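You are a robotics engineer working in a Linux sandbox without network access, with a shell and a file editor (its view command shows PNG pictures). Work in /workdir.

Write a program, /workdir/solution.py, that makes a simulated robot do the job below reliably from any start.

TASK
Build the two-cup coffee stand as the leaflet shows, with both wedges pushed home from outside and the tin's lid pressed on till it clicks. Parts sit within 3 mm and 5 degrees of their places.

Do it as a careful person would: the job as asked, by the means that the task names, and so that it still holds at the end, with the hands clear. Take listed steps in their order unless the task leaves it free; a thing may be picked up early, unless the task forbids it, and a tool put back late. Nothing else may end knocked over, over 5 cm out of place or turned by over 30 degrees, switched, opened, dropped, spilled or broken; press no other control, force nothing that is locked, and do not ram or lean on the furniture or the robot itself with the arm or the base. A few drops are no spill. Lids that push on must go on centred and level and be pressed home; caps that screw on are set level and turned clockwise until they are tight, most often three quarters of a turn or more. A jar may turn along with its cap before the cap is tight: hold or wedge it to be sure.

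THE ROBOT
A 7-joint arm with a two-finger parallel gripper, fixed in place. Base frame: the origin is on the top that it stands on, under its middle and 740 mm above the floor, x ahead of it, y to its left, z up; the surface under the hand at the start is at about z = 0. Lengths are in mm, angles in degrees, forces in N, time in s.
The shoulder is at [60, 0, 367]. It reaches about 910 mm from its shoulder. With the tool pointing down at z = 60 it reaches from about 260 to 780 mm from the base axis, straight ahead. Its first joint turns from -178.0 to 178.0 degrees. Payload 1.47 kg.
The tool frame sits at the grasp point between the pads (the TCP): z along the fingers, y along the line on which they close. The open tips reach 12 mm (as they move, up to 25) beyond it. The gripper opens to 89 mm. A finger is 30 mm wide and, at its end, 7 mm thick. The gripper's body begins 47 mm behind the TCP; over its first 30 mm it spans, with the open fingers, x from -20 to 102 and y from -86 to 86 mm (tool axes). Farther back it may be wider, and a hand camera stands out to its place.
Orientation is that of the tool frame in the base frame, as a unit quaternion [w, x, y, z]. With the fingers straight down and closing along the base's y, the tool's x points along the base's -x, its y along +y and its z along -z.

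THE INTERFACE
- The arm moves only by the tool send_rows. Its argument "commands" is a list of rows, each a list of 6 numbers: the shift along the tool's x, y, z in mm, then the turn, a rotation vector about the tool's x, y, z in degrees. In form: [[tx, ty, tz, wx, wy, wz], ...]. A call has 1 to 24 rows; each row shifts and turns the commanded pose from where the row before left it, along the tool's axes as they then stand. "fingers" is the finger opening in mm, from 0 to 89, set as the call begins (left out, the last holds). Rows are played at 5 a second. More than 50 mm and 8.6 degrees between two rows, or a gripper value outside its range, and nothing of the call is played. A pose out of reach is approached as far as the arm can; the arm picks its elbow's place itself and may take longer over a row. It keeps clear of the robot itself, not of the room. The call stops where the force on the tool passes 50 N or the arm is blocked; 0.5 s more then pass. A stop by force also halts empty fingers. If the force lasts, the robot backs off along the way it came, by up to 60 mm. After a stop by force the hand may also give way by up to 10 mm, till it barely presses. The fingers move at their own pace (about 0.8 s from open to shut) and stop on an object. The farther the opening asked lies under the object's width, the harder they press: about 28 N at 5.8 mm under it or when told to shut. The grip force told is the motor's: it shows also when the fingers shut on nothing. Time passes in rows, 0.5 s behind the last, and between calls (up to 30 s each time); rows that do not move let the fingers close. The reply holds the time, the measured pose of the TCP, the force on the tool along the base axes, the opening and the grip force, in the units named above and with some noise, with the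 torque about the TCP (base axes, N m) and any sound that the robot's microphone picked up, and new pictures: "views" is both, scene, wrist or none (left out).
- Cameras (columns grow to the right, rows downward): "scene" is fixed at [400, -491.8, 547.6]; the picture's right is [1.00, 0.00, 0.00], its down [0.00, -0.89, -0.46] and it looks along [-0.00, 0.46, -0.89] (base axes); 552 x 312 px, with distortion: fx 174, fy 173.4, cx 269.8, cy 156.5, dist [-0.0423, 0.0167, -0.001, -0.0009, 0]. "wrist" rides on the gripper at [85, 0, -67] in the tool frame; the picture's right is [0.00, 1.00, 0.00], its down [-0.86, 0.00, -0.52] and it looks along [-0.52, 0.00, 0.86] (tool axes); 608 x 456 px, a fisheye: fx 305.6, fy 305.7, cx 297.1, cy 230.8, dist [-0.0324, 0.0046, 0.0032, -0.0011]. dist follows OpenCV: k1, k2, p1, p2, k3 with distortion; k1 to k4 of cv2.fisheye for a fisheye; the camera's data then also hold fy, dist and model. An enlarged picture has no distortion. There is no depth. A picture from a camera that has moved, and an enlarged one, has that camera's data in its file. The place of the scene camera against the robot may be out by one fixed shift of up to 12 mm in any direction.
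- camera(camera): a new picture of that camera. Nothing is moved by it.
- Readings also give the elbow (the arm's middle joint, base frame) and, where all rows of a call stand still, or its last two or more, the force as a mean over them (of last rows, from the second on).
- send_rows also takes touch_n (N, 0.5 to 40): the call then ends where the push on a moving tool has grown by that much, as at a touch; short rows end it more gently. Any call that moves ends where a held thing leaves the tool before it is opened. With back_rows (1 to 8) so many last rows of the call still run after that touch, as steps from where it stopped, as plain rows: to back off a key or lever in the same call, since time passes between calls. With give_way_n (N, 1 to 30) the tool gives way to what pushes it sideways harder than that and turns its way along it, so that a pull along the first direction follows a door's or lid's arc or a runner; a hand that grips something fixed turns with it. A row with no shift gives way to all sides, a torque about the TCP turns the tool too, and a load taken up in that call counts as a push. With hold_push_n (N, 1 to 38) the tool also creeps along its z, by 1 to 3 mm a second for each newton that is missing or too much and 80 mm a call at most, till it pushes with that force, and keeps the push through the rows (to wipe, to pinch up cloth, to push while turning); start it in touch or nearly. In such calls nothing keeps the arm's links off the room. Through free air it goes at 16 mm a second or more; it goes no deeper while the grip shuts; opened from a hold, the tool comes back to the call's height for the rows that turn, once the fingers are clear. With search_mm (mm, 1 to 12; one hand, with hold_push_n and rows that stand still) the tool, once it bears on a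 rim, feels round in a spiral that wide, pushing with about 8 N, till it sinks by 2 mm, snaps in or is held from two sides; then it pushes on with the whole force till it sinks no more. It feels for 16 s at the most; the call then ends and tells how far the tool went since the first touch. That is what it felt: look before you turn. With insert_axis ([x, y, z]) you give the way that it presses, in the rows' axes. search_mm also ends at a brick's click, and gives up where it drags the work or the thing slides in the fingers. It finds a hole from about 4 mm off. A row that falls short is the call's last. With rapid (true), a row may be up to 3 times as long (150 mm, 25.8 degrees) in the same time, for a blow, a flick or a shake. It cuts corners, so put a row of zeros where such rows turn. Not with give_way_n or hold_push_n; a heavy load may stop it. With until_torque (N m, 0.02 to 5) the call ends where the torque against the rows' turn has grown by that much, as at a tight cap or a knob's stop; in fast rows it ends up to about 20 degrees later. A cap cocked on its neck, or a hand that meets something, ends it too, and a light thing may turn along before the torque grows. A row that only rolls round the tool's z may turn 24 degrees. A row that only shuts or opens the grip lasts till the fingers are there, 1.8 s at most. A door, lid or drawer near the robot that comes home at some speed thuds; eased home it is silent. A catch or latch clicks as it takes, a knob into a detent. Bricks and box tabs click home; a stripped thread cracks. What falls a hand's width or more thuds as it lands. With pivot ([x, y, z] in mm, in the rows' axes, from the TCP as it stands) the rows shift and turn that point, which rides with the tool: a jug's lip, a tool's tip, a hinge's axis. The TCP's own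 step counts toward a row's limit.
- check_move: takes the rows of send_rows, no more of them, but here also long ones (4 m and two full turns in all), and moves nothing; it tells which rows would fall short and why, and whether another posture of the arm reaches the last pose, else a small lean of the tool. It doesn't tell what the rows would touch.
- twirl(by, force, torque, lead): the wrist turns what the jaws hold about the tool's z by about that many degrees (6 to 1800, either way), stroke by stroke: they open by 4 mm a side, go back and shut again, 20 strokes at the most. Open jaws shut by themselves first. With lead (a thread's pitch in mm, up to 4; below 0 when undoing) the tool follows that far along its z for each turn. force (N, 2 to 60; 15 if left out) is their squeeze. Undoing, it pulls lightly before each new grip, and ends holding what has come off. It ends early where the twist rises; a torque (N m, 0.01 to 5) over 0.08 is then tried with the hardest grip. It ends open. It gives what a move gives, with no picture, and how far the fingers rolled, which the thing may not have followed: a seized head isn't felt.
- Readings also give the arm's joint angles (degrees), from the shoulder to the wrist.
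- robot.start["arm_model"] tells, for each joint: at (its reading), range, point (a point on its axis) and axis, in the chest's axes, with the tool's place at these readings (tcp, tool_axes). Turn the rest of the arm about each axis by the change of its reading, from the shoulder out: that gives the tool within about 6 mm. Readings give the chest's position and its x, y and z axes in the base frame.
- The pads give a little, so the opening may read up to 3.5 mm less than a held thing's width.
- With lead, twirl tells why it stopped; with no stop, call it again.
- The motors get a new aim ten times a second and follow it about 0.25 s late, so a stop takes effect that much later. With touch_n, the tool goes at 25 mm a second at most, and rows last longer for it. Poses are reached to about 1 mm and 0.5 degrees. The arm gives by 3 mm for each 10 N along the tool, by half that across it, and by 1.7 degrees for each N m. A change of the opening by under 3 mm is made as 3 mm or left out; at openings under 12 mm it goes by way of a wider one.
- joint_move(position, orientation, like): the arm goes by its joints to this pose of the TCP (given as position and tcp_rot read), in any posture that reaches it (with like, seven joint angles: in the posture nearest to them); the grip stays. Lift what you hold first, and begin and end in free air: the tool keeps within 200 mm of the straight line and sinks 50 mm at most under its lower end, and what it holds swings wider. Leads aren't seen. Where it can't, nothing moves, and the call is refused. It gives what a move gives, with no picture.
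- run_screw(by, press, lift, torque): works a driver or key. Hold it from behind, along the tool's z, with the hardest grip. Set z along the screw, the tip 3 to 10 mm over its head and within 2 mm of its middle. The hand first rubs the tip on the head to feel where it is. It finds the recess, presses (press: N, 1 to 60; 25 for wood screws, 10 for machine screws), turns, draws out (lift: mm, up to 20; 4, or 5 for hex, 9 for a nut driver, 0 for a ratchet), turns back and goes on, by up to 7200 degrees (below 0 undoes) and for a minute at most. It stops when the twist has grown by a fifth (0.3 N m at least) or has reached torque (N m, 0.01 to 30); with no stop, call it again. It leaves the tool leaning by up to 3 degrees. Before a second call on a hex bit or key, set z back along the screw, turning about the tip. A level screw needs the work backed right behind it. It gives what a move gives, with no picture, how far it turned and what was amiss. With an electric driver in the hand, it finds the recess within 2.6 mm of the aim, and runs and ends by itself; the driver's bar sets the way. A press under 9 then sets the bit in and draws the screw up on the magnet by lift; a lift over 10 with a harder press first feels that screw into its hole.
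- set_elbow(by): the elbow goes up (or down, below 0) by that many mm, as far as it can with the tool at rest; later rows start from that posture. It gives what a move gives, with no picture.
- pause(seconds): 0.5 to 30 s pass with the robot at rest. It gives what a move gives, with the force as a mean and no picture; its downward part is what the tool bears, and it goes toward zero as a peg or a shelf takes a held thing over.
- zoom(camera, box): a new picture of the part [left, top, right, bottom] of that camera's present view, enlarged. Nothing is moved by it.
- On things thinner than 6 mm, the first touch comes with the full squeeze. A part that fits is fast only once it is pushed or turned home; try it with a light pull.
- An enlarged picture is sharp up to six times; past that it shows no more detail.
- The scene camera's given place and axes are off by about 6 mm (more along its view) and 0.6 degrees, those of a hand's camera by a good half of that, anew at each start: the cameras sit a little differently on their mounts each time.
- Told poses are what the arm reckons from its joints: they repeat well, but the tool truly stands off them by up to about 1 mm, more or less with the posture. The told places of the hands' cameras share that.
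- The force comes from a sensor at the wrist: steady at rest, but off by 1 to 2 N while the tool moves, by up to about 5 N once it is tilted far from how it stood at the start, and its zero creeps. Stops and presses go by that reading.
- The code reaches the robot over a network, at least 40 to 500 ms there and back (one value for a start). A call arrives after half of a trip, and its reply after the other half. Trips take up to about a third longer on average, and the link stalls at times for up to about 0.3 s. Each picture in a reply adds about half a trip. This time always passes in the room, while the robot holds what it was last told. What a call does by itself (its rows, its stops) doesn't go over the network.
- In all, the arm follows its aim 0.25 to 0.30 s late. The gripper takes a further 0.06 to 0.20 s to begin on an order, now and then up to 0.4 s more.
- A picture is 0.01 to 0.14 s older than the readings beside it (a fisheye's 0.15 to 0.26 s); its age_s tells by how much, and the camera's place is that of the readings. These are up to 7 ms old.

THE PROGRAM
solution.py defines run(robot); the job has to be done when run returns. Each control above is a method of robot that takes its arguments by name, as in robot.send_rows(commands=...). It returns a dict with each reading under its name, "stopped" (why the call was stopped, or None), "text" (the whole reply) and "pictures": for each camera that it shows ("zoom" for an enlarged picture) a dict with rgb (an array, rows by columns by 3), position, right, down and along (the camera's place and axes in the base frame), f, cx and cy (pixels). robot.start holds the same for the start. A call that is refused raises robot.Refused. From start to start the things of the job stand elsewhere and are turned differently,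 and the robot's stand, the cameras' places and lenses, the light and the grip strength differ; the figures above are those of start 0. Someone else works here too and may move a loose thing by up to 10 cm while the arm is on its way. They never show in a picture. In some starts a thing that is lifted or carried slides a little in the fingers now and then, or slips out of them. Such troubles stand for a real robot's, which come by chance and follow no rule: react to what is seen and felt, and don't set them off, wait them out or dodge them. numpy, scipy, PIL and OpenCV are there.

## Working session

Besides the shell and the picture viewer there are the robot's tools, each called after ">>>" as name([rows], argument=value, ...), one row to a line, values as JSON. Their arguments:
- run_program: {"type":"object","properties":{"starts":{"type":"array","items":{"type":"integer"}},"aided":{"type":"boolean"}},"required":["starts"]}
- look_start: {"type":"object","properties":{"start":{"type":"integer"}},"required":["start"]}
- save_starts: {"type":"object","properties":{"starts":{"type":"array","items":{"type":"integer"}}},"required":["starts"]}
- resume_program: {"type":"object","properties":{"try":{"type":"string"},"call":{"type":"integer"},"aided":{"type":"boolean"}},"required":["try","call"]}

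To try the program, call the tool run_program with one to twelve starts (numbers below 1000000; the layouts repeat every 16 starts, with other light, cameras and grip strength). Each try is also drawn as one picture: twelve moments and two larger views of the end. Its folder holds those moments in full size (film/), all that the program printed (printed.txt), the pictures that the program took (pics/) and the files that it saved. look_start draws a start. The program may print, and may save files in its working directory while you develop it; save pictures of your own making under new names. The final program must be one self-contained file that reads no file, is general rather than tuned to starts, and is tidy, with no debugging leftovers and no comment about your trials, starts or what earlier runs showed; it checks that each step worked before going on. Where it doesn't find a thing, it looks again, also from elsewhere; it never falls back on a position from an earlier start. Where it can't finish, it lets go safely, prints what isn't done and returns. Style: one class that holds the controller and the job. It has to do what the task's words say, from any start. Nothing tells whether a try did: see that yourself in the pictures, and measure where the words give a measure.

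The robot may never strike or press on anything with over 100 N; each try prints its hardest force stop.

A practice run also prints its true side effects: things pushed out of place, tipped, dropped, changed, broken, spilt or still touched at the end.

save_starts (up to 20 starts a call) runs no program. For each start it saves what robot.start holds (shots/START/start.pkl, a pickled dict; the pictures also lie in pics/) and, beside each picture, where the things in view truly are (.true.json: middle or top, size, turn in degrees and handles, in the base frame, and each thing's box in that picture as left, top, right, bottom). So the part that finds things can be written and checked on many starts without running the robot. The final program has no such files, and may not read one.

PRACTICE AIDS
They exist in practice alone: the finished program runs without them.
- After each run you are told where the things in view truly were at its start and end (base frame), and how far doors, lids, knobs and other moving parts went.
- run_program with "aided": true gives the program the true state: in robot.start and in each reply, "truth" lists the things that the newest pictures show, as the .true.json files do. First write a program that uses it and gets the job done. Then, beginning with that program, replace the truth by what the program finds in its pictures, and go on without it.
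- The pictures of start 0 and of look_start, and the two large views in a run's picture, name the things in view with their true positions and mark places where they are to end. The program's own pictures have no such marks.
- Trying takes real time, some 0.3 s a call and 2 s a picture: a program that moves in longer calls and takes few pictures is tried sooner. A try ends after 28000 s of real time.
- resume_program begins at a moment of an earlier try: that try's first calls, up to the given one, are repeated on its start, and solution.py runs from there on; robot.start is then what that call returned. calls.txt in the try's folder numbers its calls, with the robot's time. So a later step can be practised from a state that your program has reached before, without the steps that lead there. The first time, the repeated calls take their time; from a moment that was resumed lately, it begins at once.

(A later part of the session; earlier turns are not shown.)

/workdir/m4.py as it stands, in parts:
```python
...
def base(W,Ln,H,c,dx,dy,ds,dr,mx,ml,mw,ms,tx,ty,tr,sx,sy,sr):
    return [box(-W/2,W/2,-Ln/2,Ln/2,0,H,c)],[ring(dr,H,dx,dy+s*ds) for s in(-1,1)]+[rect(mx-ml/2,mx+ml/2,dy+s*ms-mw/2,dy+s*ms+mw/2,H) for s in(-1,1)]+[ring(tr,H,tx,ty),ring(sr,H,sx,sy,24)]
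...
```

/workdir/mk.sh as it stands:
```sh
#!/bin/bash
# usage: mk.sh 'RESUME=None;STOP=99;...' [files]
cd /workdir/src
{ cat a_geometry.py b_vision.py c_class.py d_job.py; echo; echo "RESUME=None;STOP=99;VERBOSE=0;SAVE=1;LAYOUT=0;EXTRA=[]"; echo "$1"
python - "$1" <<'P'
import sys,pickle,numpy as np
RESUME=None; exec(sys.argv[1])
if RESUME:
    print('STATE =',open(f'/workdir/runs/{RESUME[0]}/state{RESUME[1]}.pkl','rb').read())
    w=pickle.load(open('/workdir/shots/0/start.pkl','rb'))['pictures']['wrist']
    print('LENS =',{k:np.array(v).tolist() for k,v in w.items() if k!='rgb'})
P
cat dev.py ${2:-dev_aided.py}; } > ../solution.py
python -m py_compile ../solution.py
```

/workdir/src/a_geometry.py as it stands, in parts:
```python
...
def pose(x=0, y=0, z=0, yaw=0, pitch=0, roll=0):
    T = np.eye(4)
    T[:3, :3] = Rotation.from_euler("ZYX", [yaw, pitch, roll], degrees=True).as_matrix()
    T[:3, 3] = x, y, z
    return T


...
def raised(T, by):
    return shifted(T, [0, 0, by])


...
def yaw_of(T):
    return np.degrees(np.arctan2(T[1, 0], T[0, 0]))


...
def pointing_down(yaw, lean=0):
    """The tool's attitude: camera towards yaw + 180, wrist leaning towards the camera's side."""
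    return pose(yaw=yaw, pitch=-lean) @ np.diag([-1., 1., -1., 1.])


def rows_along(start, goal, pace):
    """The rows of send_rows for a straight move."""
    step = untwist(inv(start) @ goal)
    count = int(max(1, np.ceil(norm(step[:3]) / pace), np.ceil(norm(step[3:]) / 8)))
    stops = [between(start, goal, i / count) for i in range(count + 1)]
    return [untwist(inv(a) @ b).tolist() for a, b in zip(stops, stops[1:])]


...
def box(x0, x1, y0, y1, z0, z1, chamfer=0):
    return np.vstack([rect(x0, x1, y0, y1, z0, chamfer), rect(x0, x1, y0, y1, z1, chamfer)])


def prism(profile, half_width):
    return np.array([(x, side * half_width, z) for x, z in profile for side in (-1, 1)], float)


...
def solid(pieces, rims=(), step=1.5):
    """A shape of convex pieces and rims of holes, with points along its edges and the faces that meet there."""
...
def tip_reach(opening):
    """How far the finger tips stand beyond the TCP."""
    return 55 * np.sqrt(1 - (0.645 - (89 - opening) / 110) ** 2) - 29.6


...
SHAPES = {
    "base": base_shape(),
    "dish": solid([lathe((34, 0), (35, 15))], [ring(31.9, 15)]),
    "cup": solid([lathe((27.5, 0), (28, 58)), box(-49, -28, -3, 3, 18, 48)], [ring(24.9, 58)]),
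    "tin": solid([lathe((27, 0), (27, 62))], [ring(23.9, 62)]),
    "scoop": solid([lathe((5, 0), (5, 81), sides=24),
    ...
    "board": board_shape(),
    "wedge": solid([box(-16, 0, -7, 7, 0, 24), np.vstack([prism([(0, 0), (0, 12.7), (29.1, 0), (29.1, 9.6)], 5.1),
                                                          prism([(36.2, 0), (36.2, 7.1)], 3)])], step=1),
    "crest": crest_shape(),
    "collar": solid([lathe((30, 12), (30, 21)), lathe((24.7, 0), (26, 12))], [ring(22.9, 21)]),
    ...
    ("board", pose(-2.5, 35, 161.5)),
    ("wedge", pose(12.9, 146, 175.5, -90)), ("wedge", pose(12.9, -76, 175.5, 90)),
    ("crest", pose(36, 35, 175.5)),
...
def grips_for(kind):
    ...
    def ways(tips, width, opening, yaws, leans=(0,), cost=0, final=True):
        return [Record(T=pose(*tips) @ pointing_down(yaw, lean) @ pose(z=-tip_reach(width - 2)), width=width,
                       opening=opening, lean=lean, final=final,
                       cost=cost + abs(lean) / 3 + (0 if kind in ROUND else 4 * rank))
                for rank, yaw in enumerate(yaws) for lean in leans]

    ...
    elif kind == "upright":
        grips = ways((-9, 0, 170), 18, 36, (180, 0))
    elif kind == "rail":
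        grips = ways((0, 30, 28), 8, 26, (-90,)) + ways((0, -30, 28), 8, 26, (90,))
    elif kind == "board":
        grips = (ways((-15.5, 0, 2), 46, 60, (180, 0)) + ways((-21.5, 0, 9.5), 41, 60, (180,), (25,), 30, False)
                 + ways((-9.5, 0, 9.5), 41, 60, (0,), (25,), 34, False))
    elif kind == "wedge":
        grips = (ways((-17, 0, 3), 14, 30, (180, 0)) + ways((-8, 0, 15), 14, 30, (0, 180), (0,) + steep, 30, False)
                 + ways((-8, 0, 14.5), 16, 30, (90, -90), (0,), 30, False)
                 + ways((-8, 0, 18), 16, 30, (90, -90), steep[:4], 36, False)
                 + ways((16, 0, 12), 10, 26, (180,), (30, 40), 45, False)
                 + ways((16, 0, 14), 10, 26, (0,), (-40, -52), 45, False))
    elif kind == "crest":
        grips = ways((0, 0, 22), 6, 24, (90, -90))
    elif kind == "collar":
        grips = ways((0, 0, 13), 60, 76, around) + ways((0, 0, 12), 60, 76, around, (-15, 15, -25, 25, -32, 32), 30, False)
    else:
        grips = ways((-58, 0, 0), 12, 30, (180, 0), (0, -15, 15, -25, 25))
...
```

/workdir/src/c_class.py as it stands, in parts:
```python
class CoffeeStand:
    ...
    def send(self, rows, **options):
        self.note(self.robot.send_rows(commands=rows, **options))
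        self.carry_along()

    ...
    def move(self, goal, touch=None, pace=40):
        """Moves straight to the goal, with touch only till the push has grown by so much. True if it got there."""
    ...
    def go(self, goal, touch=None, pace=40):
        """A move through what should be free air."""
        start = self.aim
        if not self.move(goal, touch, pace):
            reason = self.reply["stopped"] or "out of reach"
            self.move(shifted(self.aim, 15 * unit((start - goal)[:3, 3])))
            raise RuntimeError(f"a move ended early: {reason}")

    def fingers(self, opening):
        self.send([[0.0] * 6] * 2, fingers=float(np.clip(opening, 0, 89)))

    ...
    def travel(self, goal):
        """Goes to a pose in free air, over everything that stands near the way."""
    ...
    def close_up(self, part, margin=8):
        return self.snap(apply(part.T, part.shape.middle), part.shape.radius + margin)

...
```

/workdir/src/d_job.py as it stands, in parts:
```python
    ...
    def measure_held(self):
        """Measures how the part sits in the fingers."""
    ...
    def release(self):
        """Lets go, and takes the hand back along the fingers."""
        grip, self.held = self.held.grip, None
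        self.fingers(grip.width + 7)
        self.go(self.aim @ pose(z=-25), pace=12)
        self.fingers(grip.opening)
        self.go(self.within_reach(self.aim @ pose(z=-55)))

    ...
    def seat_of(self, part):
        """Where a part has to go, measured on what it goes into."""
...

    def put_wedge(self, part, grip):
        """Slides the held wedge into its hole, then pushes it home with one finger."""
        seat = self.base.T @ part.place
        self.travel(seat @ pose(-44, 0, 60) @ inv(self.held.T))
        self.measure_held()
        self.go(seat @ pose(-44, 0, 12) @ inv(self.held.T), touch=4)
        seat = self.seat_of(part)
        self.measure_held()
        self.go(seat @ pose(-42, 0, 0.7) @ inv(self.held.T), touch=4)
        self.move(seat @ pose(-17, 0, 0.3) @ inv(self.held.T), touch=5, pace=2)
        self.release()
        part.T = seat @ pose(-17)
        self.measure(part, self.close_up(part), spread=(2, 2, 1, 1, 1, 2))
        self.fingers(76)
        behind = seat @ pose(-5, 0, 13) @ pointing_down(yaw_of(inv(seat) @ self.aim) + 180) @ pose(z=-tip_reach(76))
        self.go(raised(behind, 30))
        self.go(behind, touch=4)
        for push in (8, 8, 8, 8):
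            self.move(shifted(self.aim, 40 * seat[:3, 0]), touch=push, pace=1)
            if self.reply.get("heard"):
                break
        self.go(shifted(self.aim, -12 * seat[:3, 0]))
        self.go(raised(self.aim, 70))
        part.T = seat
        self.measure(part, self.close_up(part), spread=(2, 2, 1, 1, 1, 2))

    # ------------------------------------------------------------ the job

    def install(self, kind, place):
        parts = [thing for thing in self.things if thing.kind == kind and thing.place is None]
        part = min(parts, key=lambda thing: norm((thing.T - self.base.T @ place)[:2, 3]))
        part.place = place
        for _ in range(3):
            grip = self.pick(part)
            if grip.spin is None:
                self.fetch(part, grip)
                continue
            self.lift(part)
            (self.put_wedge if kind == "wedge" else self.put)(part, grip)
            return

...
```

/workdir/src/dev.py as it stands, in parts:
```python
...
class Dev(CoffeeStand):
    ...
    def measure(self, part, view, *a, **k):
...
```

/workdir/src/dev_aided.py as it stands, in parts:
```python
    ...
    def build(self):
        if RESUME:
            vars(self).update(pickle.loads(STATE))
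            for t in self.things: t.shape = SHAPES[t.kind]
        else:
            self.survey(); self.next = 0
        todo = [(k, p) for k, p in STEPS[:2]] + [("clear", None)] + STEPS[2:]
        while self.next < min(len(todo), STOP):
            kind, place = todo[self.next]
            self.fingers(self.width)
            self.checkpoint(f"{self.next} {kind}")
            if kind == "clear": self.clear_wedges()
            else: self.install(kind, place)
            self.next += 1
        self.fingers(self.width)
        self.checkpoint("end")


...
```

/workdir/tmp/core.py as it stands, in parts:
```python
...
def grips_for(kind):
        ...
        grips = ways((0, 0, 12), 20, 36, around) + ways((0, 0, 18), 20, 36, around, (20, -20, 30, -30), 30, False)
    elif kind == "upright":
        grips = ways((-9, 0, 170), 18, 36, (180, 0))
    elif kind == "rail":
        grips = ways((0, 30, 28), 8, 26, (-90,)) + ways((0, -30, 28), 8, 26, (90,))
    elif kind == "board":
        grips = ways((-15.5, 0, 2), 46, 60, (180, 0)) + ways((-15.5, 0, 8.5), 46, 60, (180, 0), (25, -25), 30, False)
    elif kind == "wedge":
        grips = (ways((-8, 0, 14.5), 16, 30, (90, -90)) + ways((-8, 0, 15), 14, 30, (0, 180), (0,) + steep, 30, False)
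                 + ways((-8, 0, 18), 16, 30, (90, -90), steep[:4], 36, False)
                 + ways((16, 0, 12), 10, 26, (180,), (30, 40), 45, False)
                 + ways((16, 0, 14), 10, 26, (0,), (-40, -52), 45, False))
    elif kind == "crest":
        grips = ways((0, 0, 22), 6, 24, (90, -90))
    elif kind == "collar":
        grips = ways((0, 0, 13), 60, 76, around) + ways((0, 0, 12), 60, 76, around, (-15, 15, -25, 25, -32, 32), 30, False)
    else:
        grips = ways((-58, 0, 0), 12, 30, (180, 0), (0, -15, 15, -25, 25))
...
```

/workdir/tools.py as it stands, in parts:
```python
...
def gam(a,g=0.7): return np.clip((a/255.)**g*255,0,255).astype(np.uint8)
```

View /workdir/tmp/a.png

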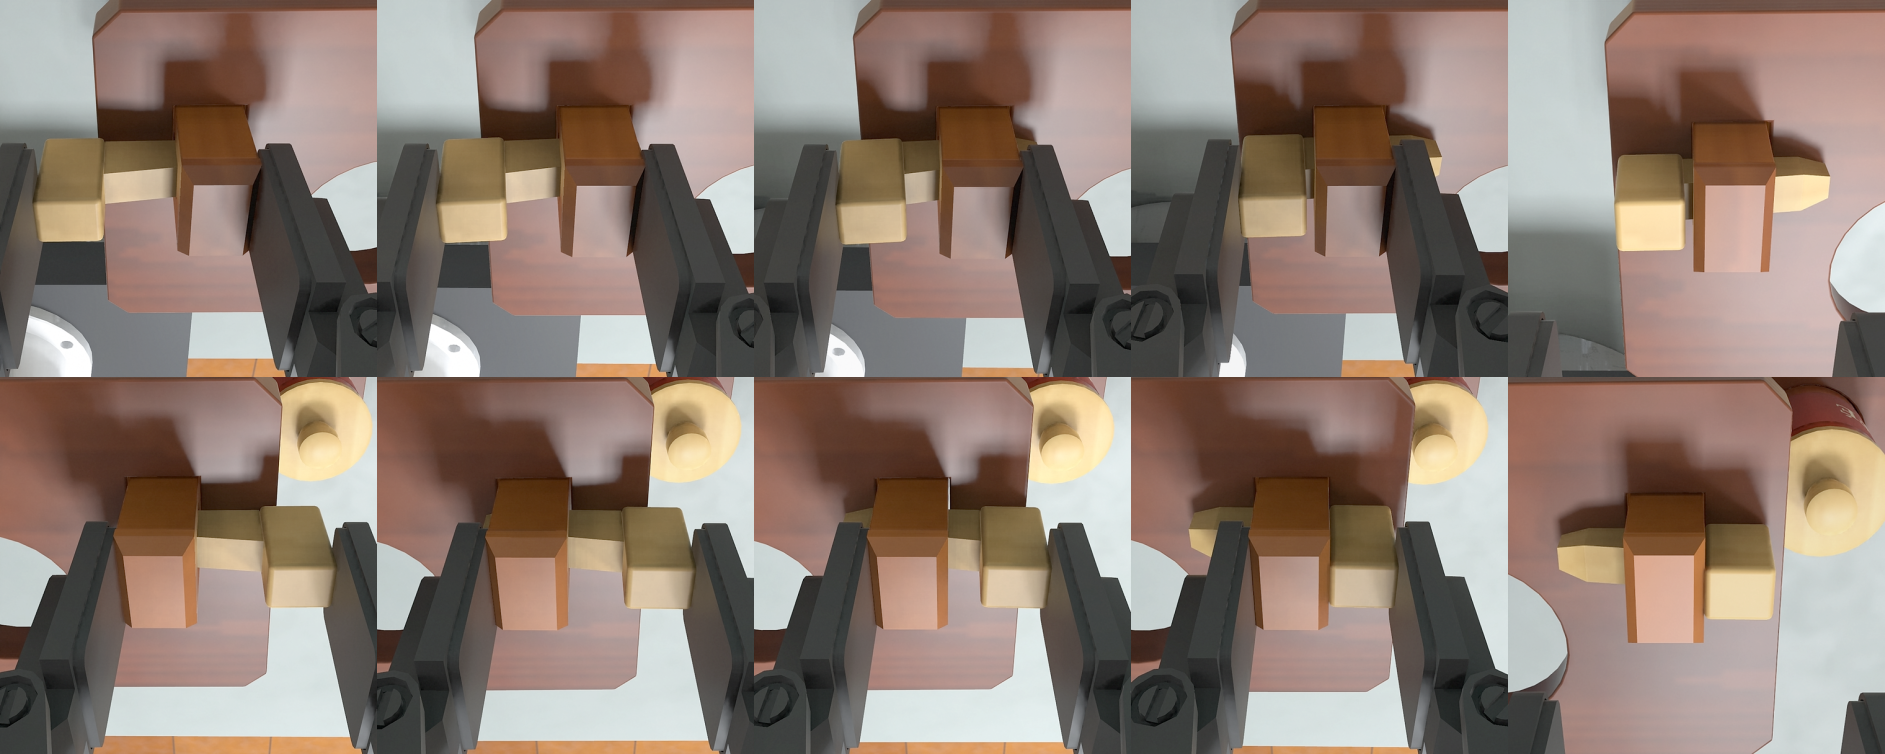

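```bash
cd /workdir && python - <<'E'
import cv2
im=cv2.imread('tmp/leaf.png'); print(im.shape)
s=im.shape[1]/2000
a=im[int(1220*s):int(1470*s),int(1350*s):int(1860*s)]
b=im[int(960*s):int(1140*s),int(1520*s):int(1880*s)]
a=cv2.resize(a,(1836,900),interpolation=cv2.INTER_CUBIC); b=cv2.resize(b,(1836,918),interpolation=cv2.INTER_CUBIC)
import numpy as np
from tools import gam
cv2.imwrite('tmp/a.png',gam(np.vstack([a,b[:700]])))
s=open('src/a_geometry.py').read()
s=s.replace("""(ways((-17, 0, 3), 14, 30, (180, 0)) + ways((-8, 0, 15), 14, 30, (0, 180), (0,) + steep, 30, False)
                 + ways((-8, 0, 14.5), 16, 30, (90, -90), (0,), 30, False)
""","""(ways((-8, 0, 14.5), 16, 30, (90, -90)) + ways((-8, 0, 15), 14, 30, (0, 180), (0,) + steep, 30, False)
""")
s=s.replace("""    "wedge": solid([box(-16, 0, -7, 7, 0, 24), np.vstack([prism([(0, 0), (0, 12.7), (29.1, 0), (29.1, 9.6)], 5.1),
                                                          prism([(36.2, 0), (36.2, 7.1)], 3)])], step=1),
""","""    "wedge": solid([box(-15.8, -0.2, -6.8, 6.8, 0.2, 23.8),
                    np.vstack([prism([(-1, 0), (-1, 12.8), (29.1, 0), (29.1, 9.6)], 5.1), prism([(36.2, 0), (36.2, 7.1)], 3)])],
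                   step=1),
""")
open('src/a_geometry.py','w').write(s)
s=open('src/d_job.py').read()
i=s.index("    def put_wedge"); j=s.index("    # ------------------------------------------------------------ the job")
s=s[:i]+'''    def put_wedge(self, part, grip):
        """Slides the held wedge's tip into its hole, as far as it goes freely."""
        seat = self.base.T @ part.place
        self.travel(seat @ pose(-46, 0, 50) @ inv(self.held.T))
        self.measure_held()
        self.go(seat @ pose(-46, 0, 12) @ inv(self.held.T), touch=4)
        seat = self.seat_of(part)
        self.measure_held()
        for beside in (0, 1.5, -1.5, 3, -3):
            self.go(seat @ pose(-43, beside, 1.2) @ inv(self.held.T), touch=4)
            self.move(seat @ pose(-24, beside, 1.2) @ inv(self.held.T), touch=3, pace=2.5)
            if (inv(seat) @ part.T)[0, 3] > -27:
                break
        else:
            raise RuntimeError("the wedge does not go in")
        self.release()
        part.T = seat @ pose(-24)
        self.measure(part, self.close_up(part), reach=8, spread=(2, 1, 1, 1, 1, 2))
        self.squeeze_home(part, seat)

    def squeeze_home(self, part, seat):
        """Squeezes a wedge home against its tenon, since a plain push would slide the whole stand."""
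        def astride(opening, slack=0):
            return seat @ pose(18 + slack - opening / 2, 0, 14) @ attitude @ pose(z=-tip_reach(opening))

        attitude = pointing_down(90 * np.sign(seat[1, 0])) 
        attitude = pointing_down(yaw_of(inv(seat) @ self.aim) + 180)
        self.fingers(78)
        self.go(raised(astride(78, 4), 25))
        self.go(astride(78, 4), touch=4)
        self.go(astride(78, 1))
        for _ in range(16):
            before, goal = self.width, astride(max(self.width - 4, 34))
            self.send(rows_along(self.aim, goal, 40) + [[0.0] * 6], fingers=before - 7)
            self.aim = goal
            if before - self.width < 0.2:
                break
        self.fingers(self.width + 10)
        self.go(raised(self.aim, 65))
        part.T = seat
        self.measure(part, self.close_up(part), spread=(2, 1, 1, 1, 1, 2))

'''+s[j:]
s=s.replace("        attitude = pointing_down(90 * np.sign(seat[1, 0])) \n","")
open('src/d_job.py','w').write(s)
s=open('src/a_geometry.py').read()
s=s.replace("pose(12.9, 146, 175.5, -90)","pose(12.9, 144, 175.5, -90)").replace("pose(12.9, -76, 175.5, 90)","pose(12.9, -74, 175.5, 90)")
open('src/a_geometry.py','w').write(s)
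s=open('src/dev_aided.py').read()
s=s.replace("for t in self.things: t.shape = SHAPES[t.kind]\n        else","for t in self.things: t.shape = SHAPES[t.kind]\n        else")
E
./mk.sh 'STOP=99;RESUME=("016_start0",423);VERBOSE=1'
```

```text
(1652, 2000, 3)
```

View /workdir/tmp/a.png

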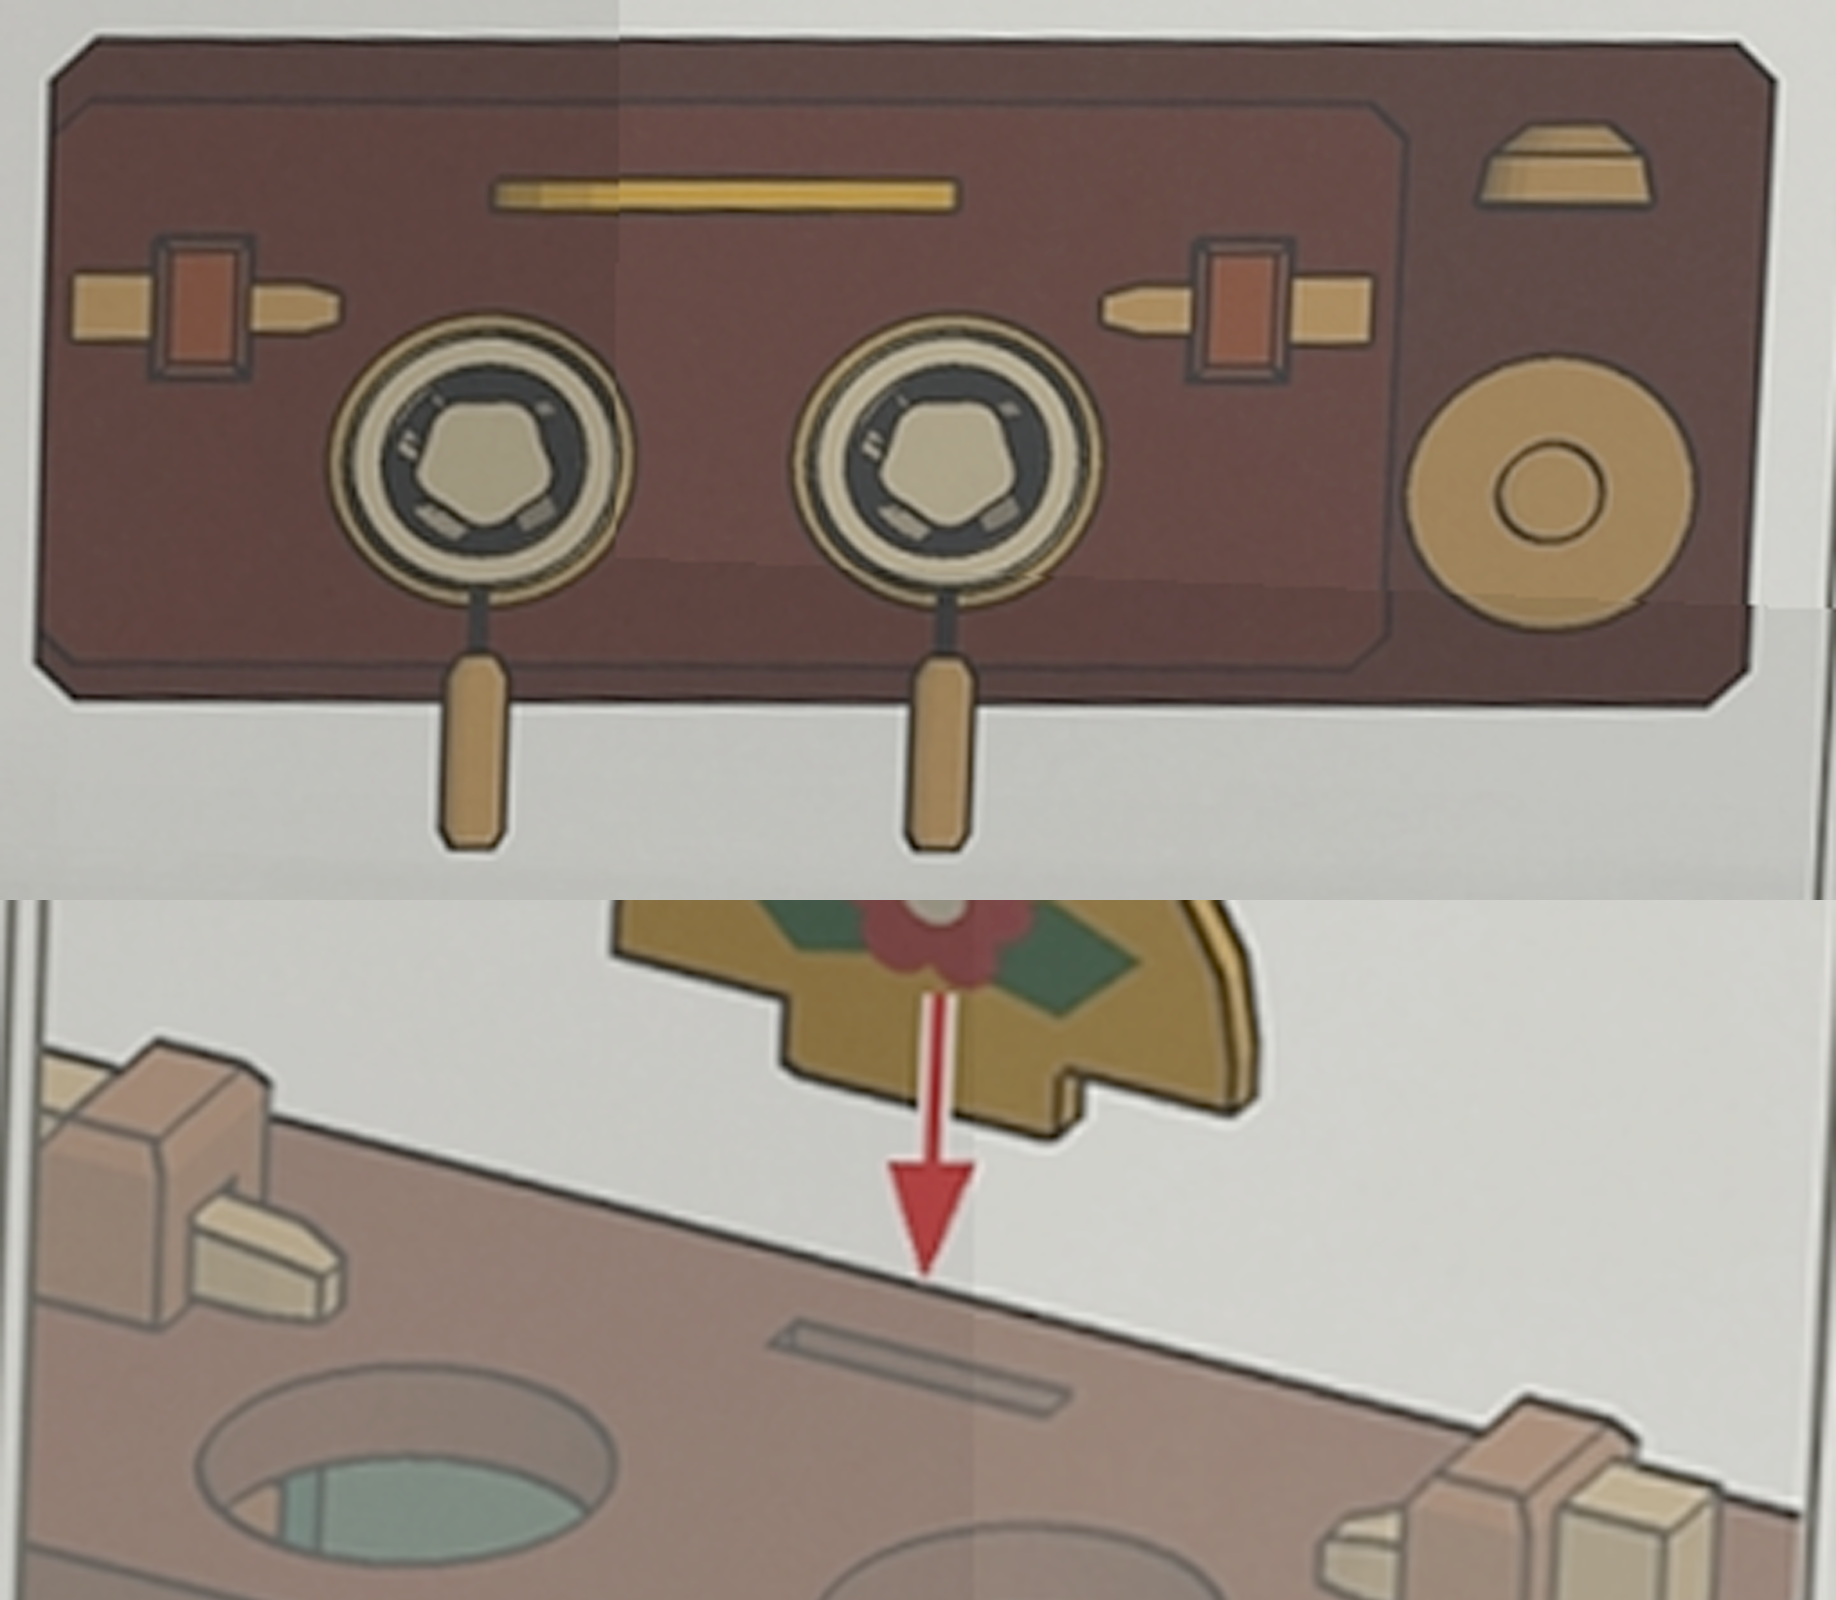

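>>> resume_program(try="016_start0", call=423)

```text
start 0: the program ran to its end; ended at 936 s after 220 calls; force stops 0; side effects: cf sock0 is still touched; picture: runs/023_start0/film.png
truly, at the start (base frame, mm): drip dish middle [319.0, -499.0, 8.0], turned -92.0 degrees; enamel cup middle [89.0, -437.0, 29.0], turned -98.0 degrees; stand upright middle [440.0, 195.0, 116.0], turned -90.0 degrees; locking wedge middle [166.0, -117.0, 12.0], turned -71.0 degrees; brass collar middle [174.0, -677.0, 11.0], turned -53.0 degrees; flannel coffee sock middle [433.0, -542.0, 72.0], turned -90.0 degrees; drip dish middle [320.0, -595.0, 8.0], turned -90.0 degrees; enamel cup middle [221.0, -531.0, 29.0], turned -107.0 degrees; stand upright middle [440.0, 130.0, 116.0], turned -90.0 degrees; locking wedge middle [204.0, -253.0, 12.0], turned 97.0 degrees; brass collar middle [359.0, -718.0, 11.0], turned -63.0 degrees; flannel coffee sock middle [433.0, -628.0, 72.0], turned -90.0 degrees; name rail middle [375.0, 95.0, 36.0], turned -90.0 degrees; stand top board middle [226.0, 75.0, 7.0], turned -103.0 degrees; painted crest middle [445.0, 55.0, 42.0], turned -90.0 degrees; wooden coffee scoop middle [448.0, -17.0, 62.0], turned -90.0 degrees
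truly, at the end (base frame, mm): enamel cup middle [287.0, -171.0, 57.0], turned -90.0 degrees; stand upright middle [337.0, -115.0, 120.0], turned -90.0 degrees; locking wedge middle [328.0, -115.0, 215.0], turned -90.0 degrees; brass collar middle [298.0, -170.0, 201.0], turned 90.0 degrees; flannel coffee sock middle [325.0, -251.0, 352.0], turned -90.0 degrees; drip dish middle [298.0, -261.0, 32.0], turned -91.0 degrees; stand upright middle [337.0, -315.0, 120.0], turned -90.0 degrees; locking wedge middle [328.0, -330.0, 216.0], turned 90.0 degrees; brass collar middle [298.0, -260.0, 201.0], turned 60.0 degrees; flannel coffee sock middle [433.0, -628.0, 72.0], turned -90.0 degrees; name rail middle [353.0, -215.0, 164.0], turned -90.0 degrees; stand top board middle [313.0, -215.0, 195.0], turned -90.0 degrees; painted crest middle [351.0, -214.0, 220.0], turned -90.0 degrees; wooden coffee scoop middle [357.0, -377.0, 66.0], turned -90.0 degrees; small coffee tin middle [290.0, -377.0, 51.0], turned -61.0 degrees; coffee tin lid middle [290.0, -377.0, 90.0], turned 0.0 degrees
     -0.05   -0.      0.  ] d [ 0.91 -0.52  0.    0.   -0.   -0.05] (0.1s)
   #632 t922.8 send_ {'touch_n': 4} p[402.6, -542.5, 160.5] F[-0.1, 0.0, 0.3] w30.0/0.1 q[-57, 44, 0, 82, 0, 54, -58]  
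   #633 t924.7 send_ {'touch_n': 4} p[402.7, -542.5, 135.5] F[-0.1, -0.1, 0.3] w30.0/0.1 q[-57, 46, 0, 82, 0, 52, -58]  
 v128 sock ok 0.93 at [ 460.64 -542.14  110.     -0.03    0.      0.  ] d [0.24 0.38 0.   0.   0.   0.02] (0.0s)
   #635 t926.5 send_ {'fingers': 0.0} p[402.7, -542.5, 135.6] F[0.0, -0.2, 0.3] w11.6/28.0 q[-57, 46, 0, 82, 0, 52, -58]  
   #636 t930.0 send_ {} p[402.3, -542.6, 235.5] F[-0.3, -0.2, 0.1] w11.6/28.2 q[-57, 38, -1, 78, 0, 64, -58]  
   #637 t931.5 send_ {} p[403.1, -542.8, 296.1] F[-0.1, -0.3, -0.1] w11.6/28.6 q[-57, 36, -1, 71, 0, 72, -58]  
   #638 t932.7 send_ {} p[402.6, -542.4, 310.6] F[0.0, 0.1, -0.2] w11.6/28.0 q[-57, 36, -1, 70, 0, 74, -58]  
   REFUSED joint_move it found no way there; nothing moved [ 239. -170.  375.] [-43. -47.   0. 147.  -0.  80. -43.]
   #640 t934.5 joint {} p[346.3, -348.0, 418.0] F[0.0, 0.1, 0.3] w11.6/27.5 q[-51, -6, 0, 108, 0, 77, -51]  
   REFUSED joint_move it found no way there; nothing moved [ 239. -170.  375.] [-43. -47.   0. 147.  -0.  80. -43.]
   #642 t936.0 joint {} p[293.7, -251.1, 415.0] F[0.1, 0.2, 0.2] w11.6/28.1 q[-47, -26, 0, 128, 0, 79, -47]  
   REFUSED joint_move it found no way there; nothing moved [ 239. -170.  375.] [-43. -47.   0. 147.  -0.  80. -43.]
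Traceback (most recent call last):
  File "solution.py", line 1162, in run
    try: d.build()
         ~~~~~~~^^
  File "solution.py", line 1151, in build
    else: self.install(kind, place)
          ~~~~~~~~~~~~^^^^^^^^^^^^^
  File "solution.py", line 995, in install
    (self.put_wedge if kind == "wedge" else self.put)(part, grip)
    ~~~~~~~~~~~~~~~~~~~~~~~~~~~~~~~~~~~~~~~~~~~~~~~~~^^^^^^^^^^^^
  File "solution.py", line 912, in put
    self.travel(raised(seat, fit.depth + 45) @ inv(self.held.T))
    ~~~~~~~~~~~^^^^^^^^^^^^^^^^^^^^^^^^^^^^^^^^^^^^^^^^^^^^^^^^^
  File "solution.py", line 552, in travel
    self.swing(over)
    ~~~~~~~~~~^^^^^^
  File "solution.py", line 571, in swing
    self.swing(goal, tries - 1)
    ~~~~~~~~~~^^^^^^^^^^^^^^^^^
  File "solution.py", line 571, in swing
    self.swing(goal, tries - 1)
    ~~~~~~~~~~^^^^^^^^^^^^^^^^^
  File "solution.py", line 566, in swing
    raise RuntimeError(f"the arm finds no way: {refusal}") from None
RuntimeError: the arm finds no way: it found no way there; nothing moved
```

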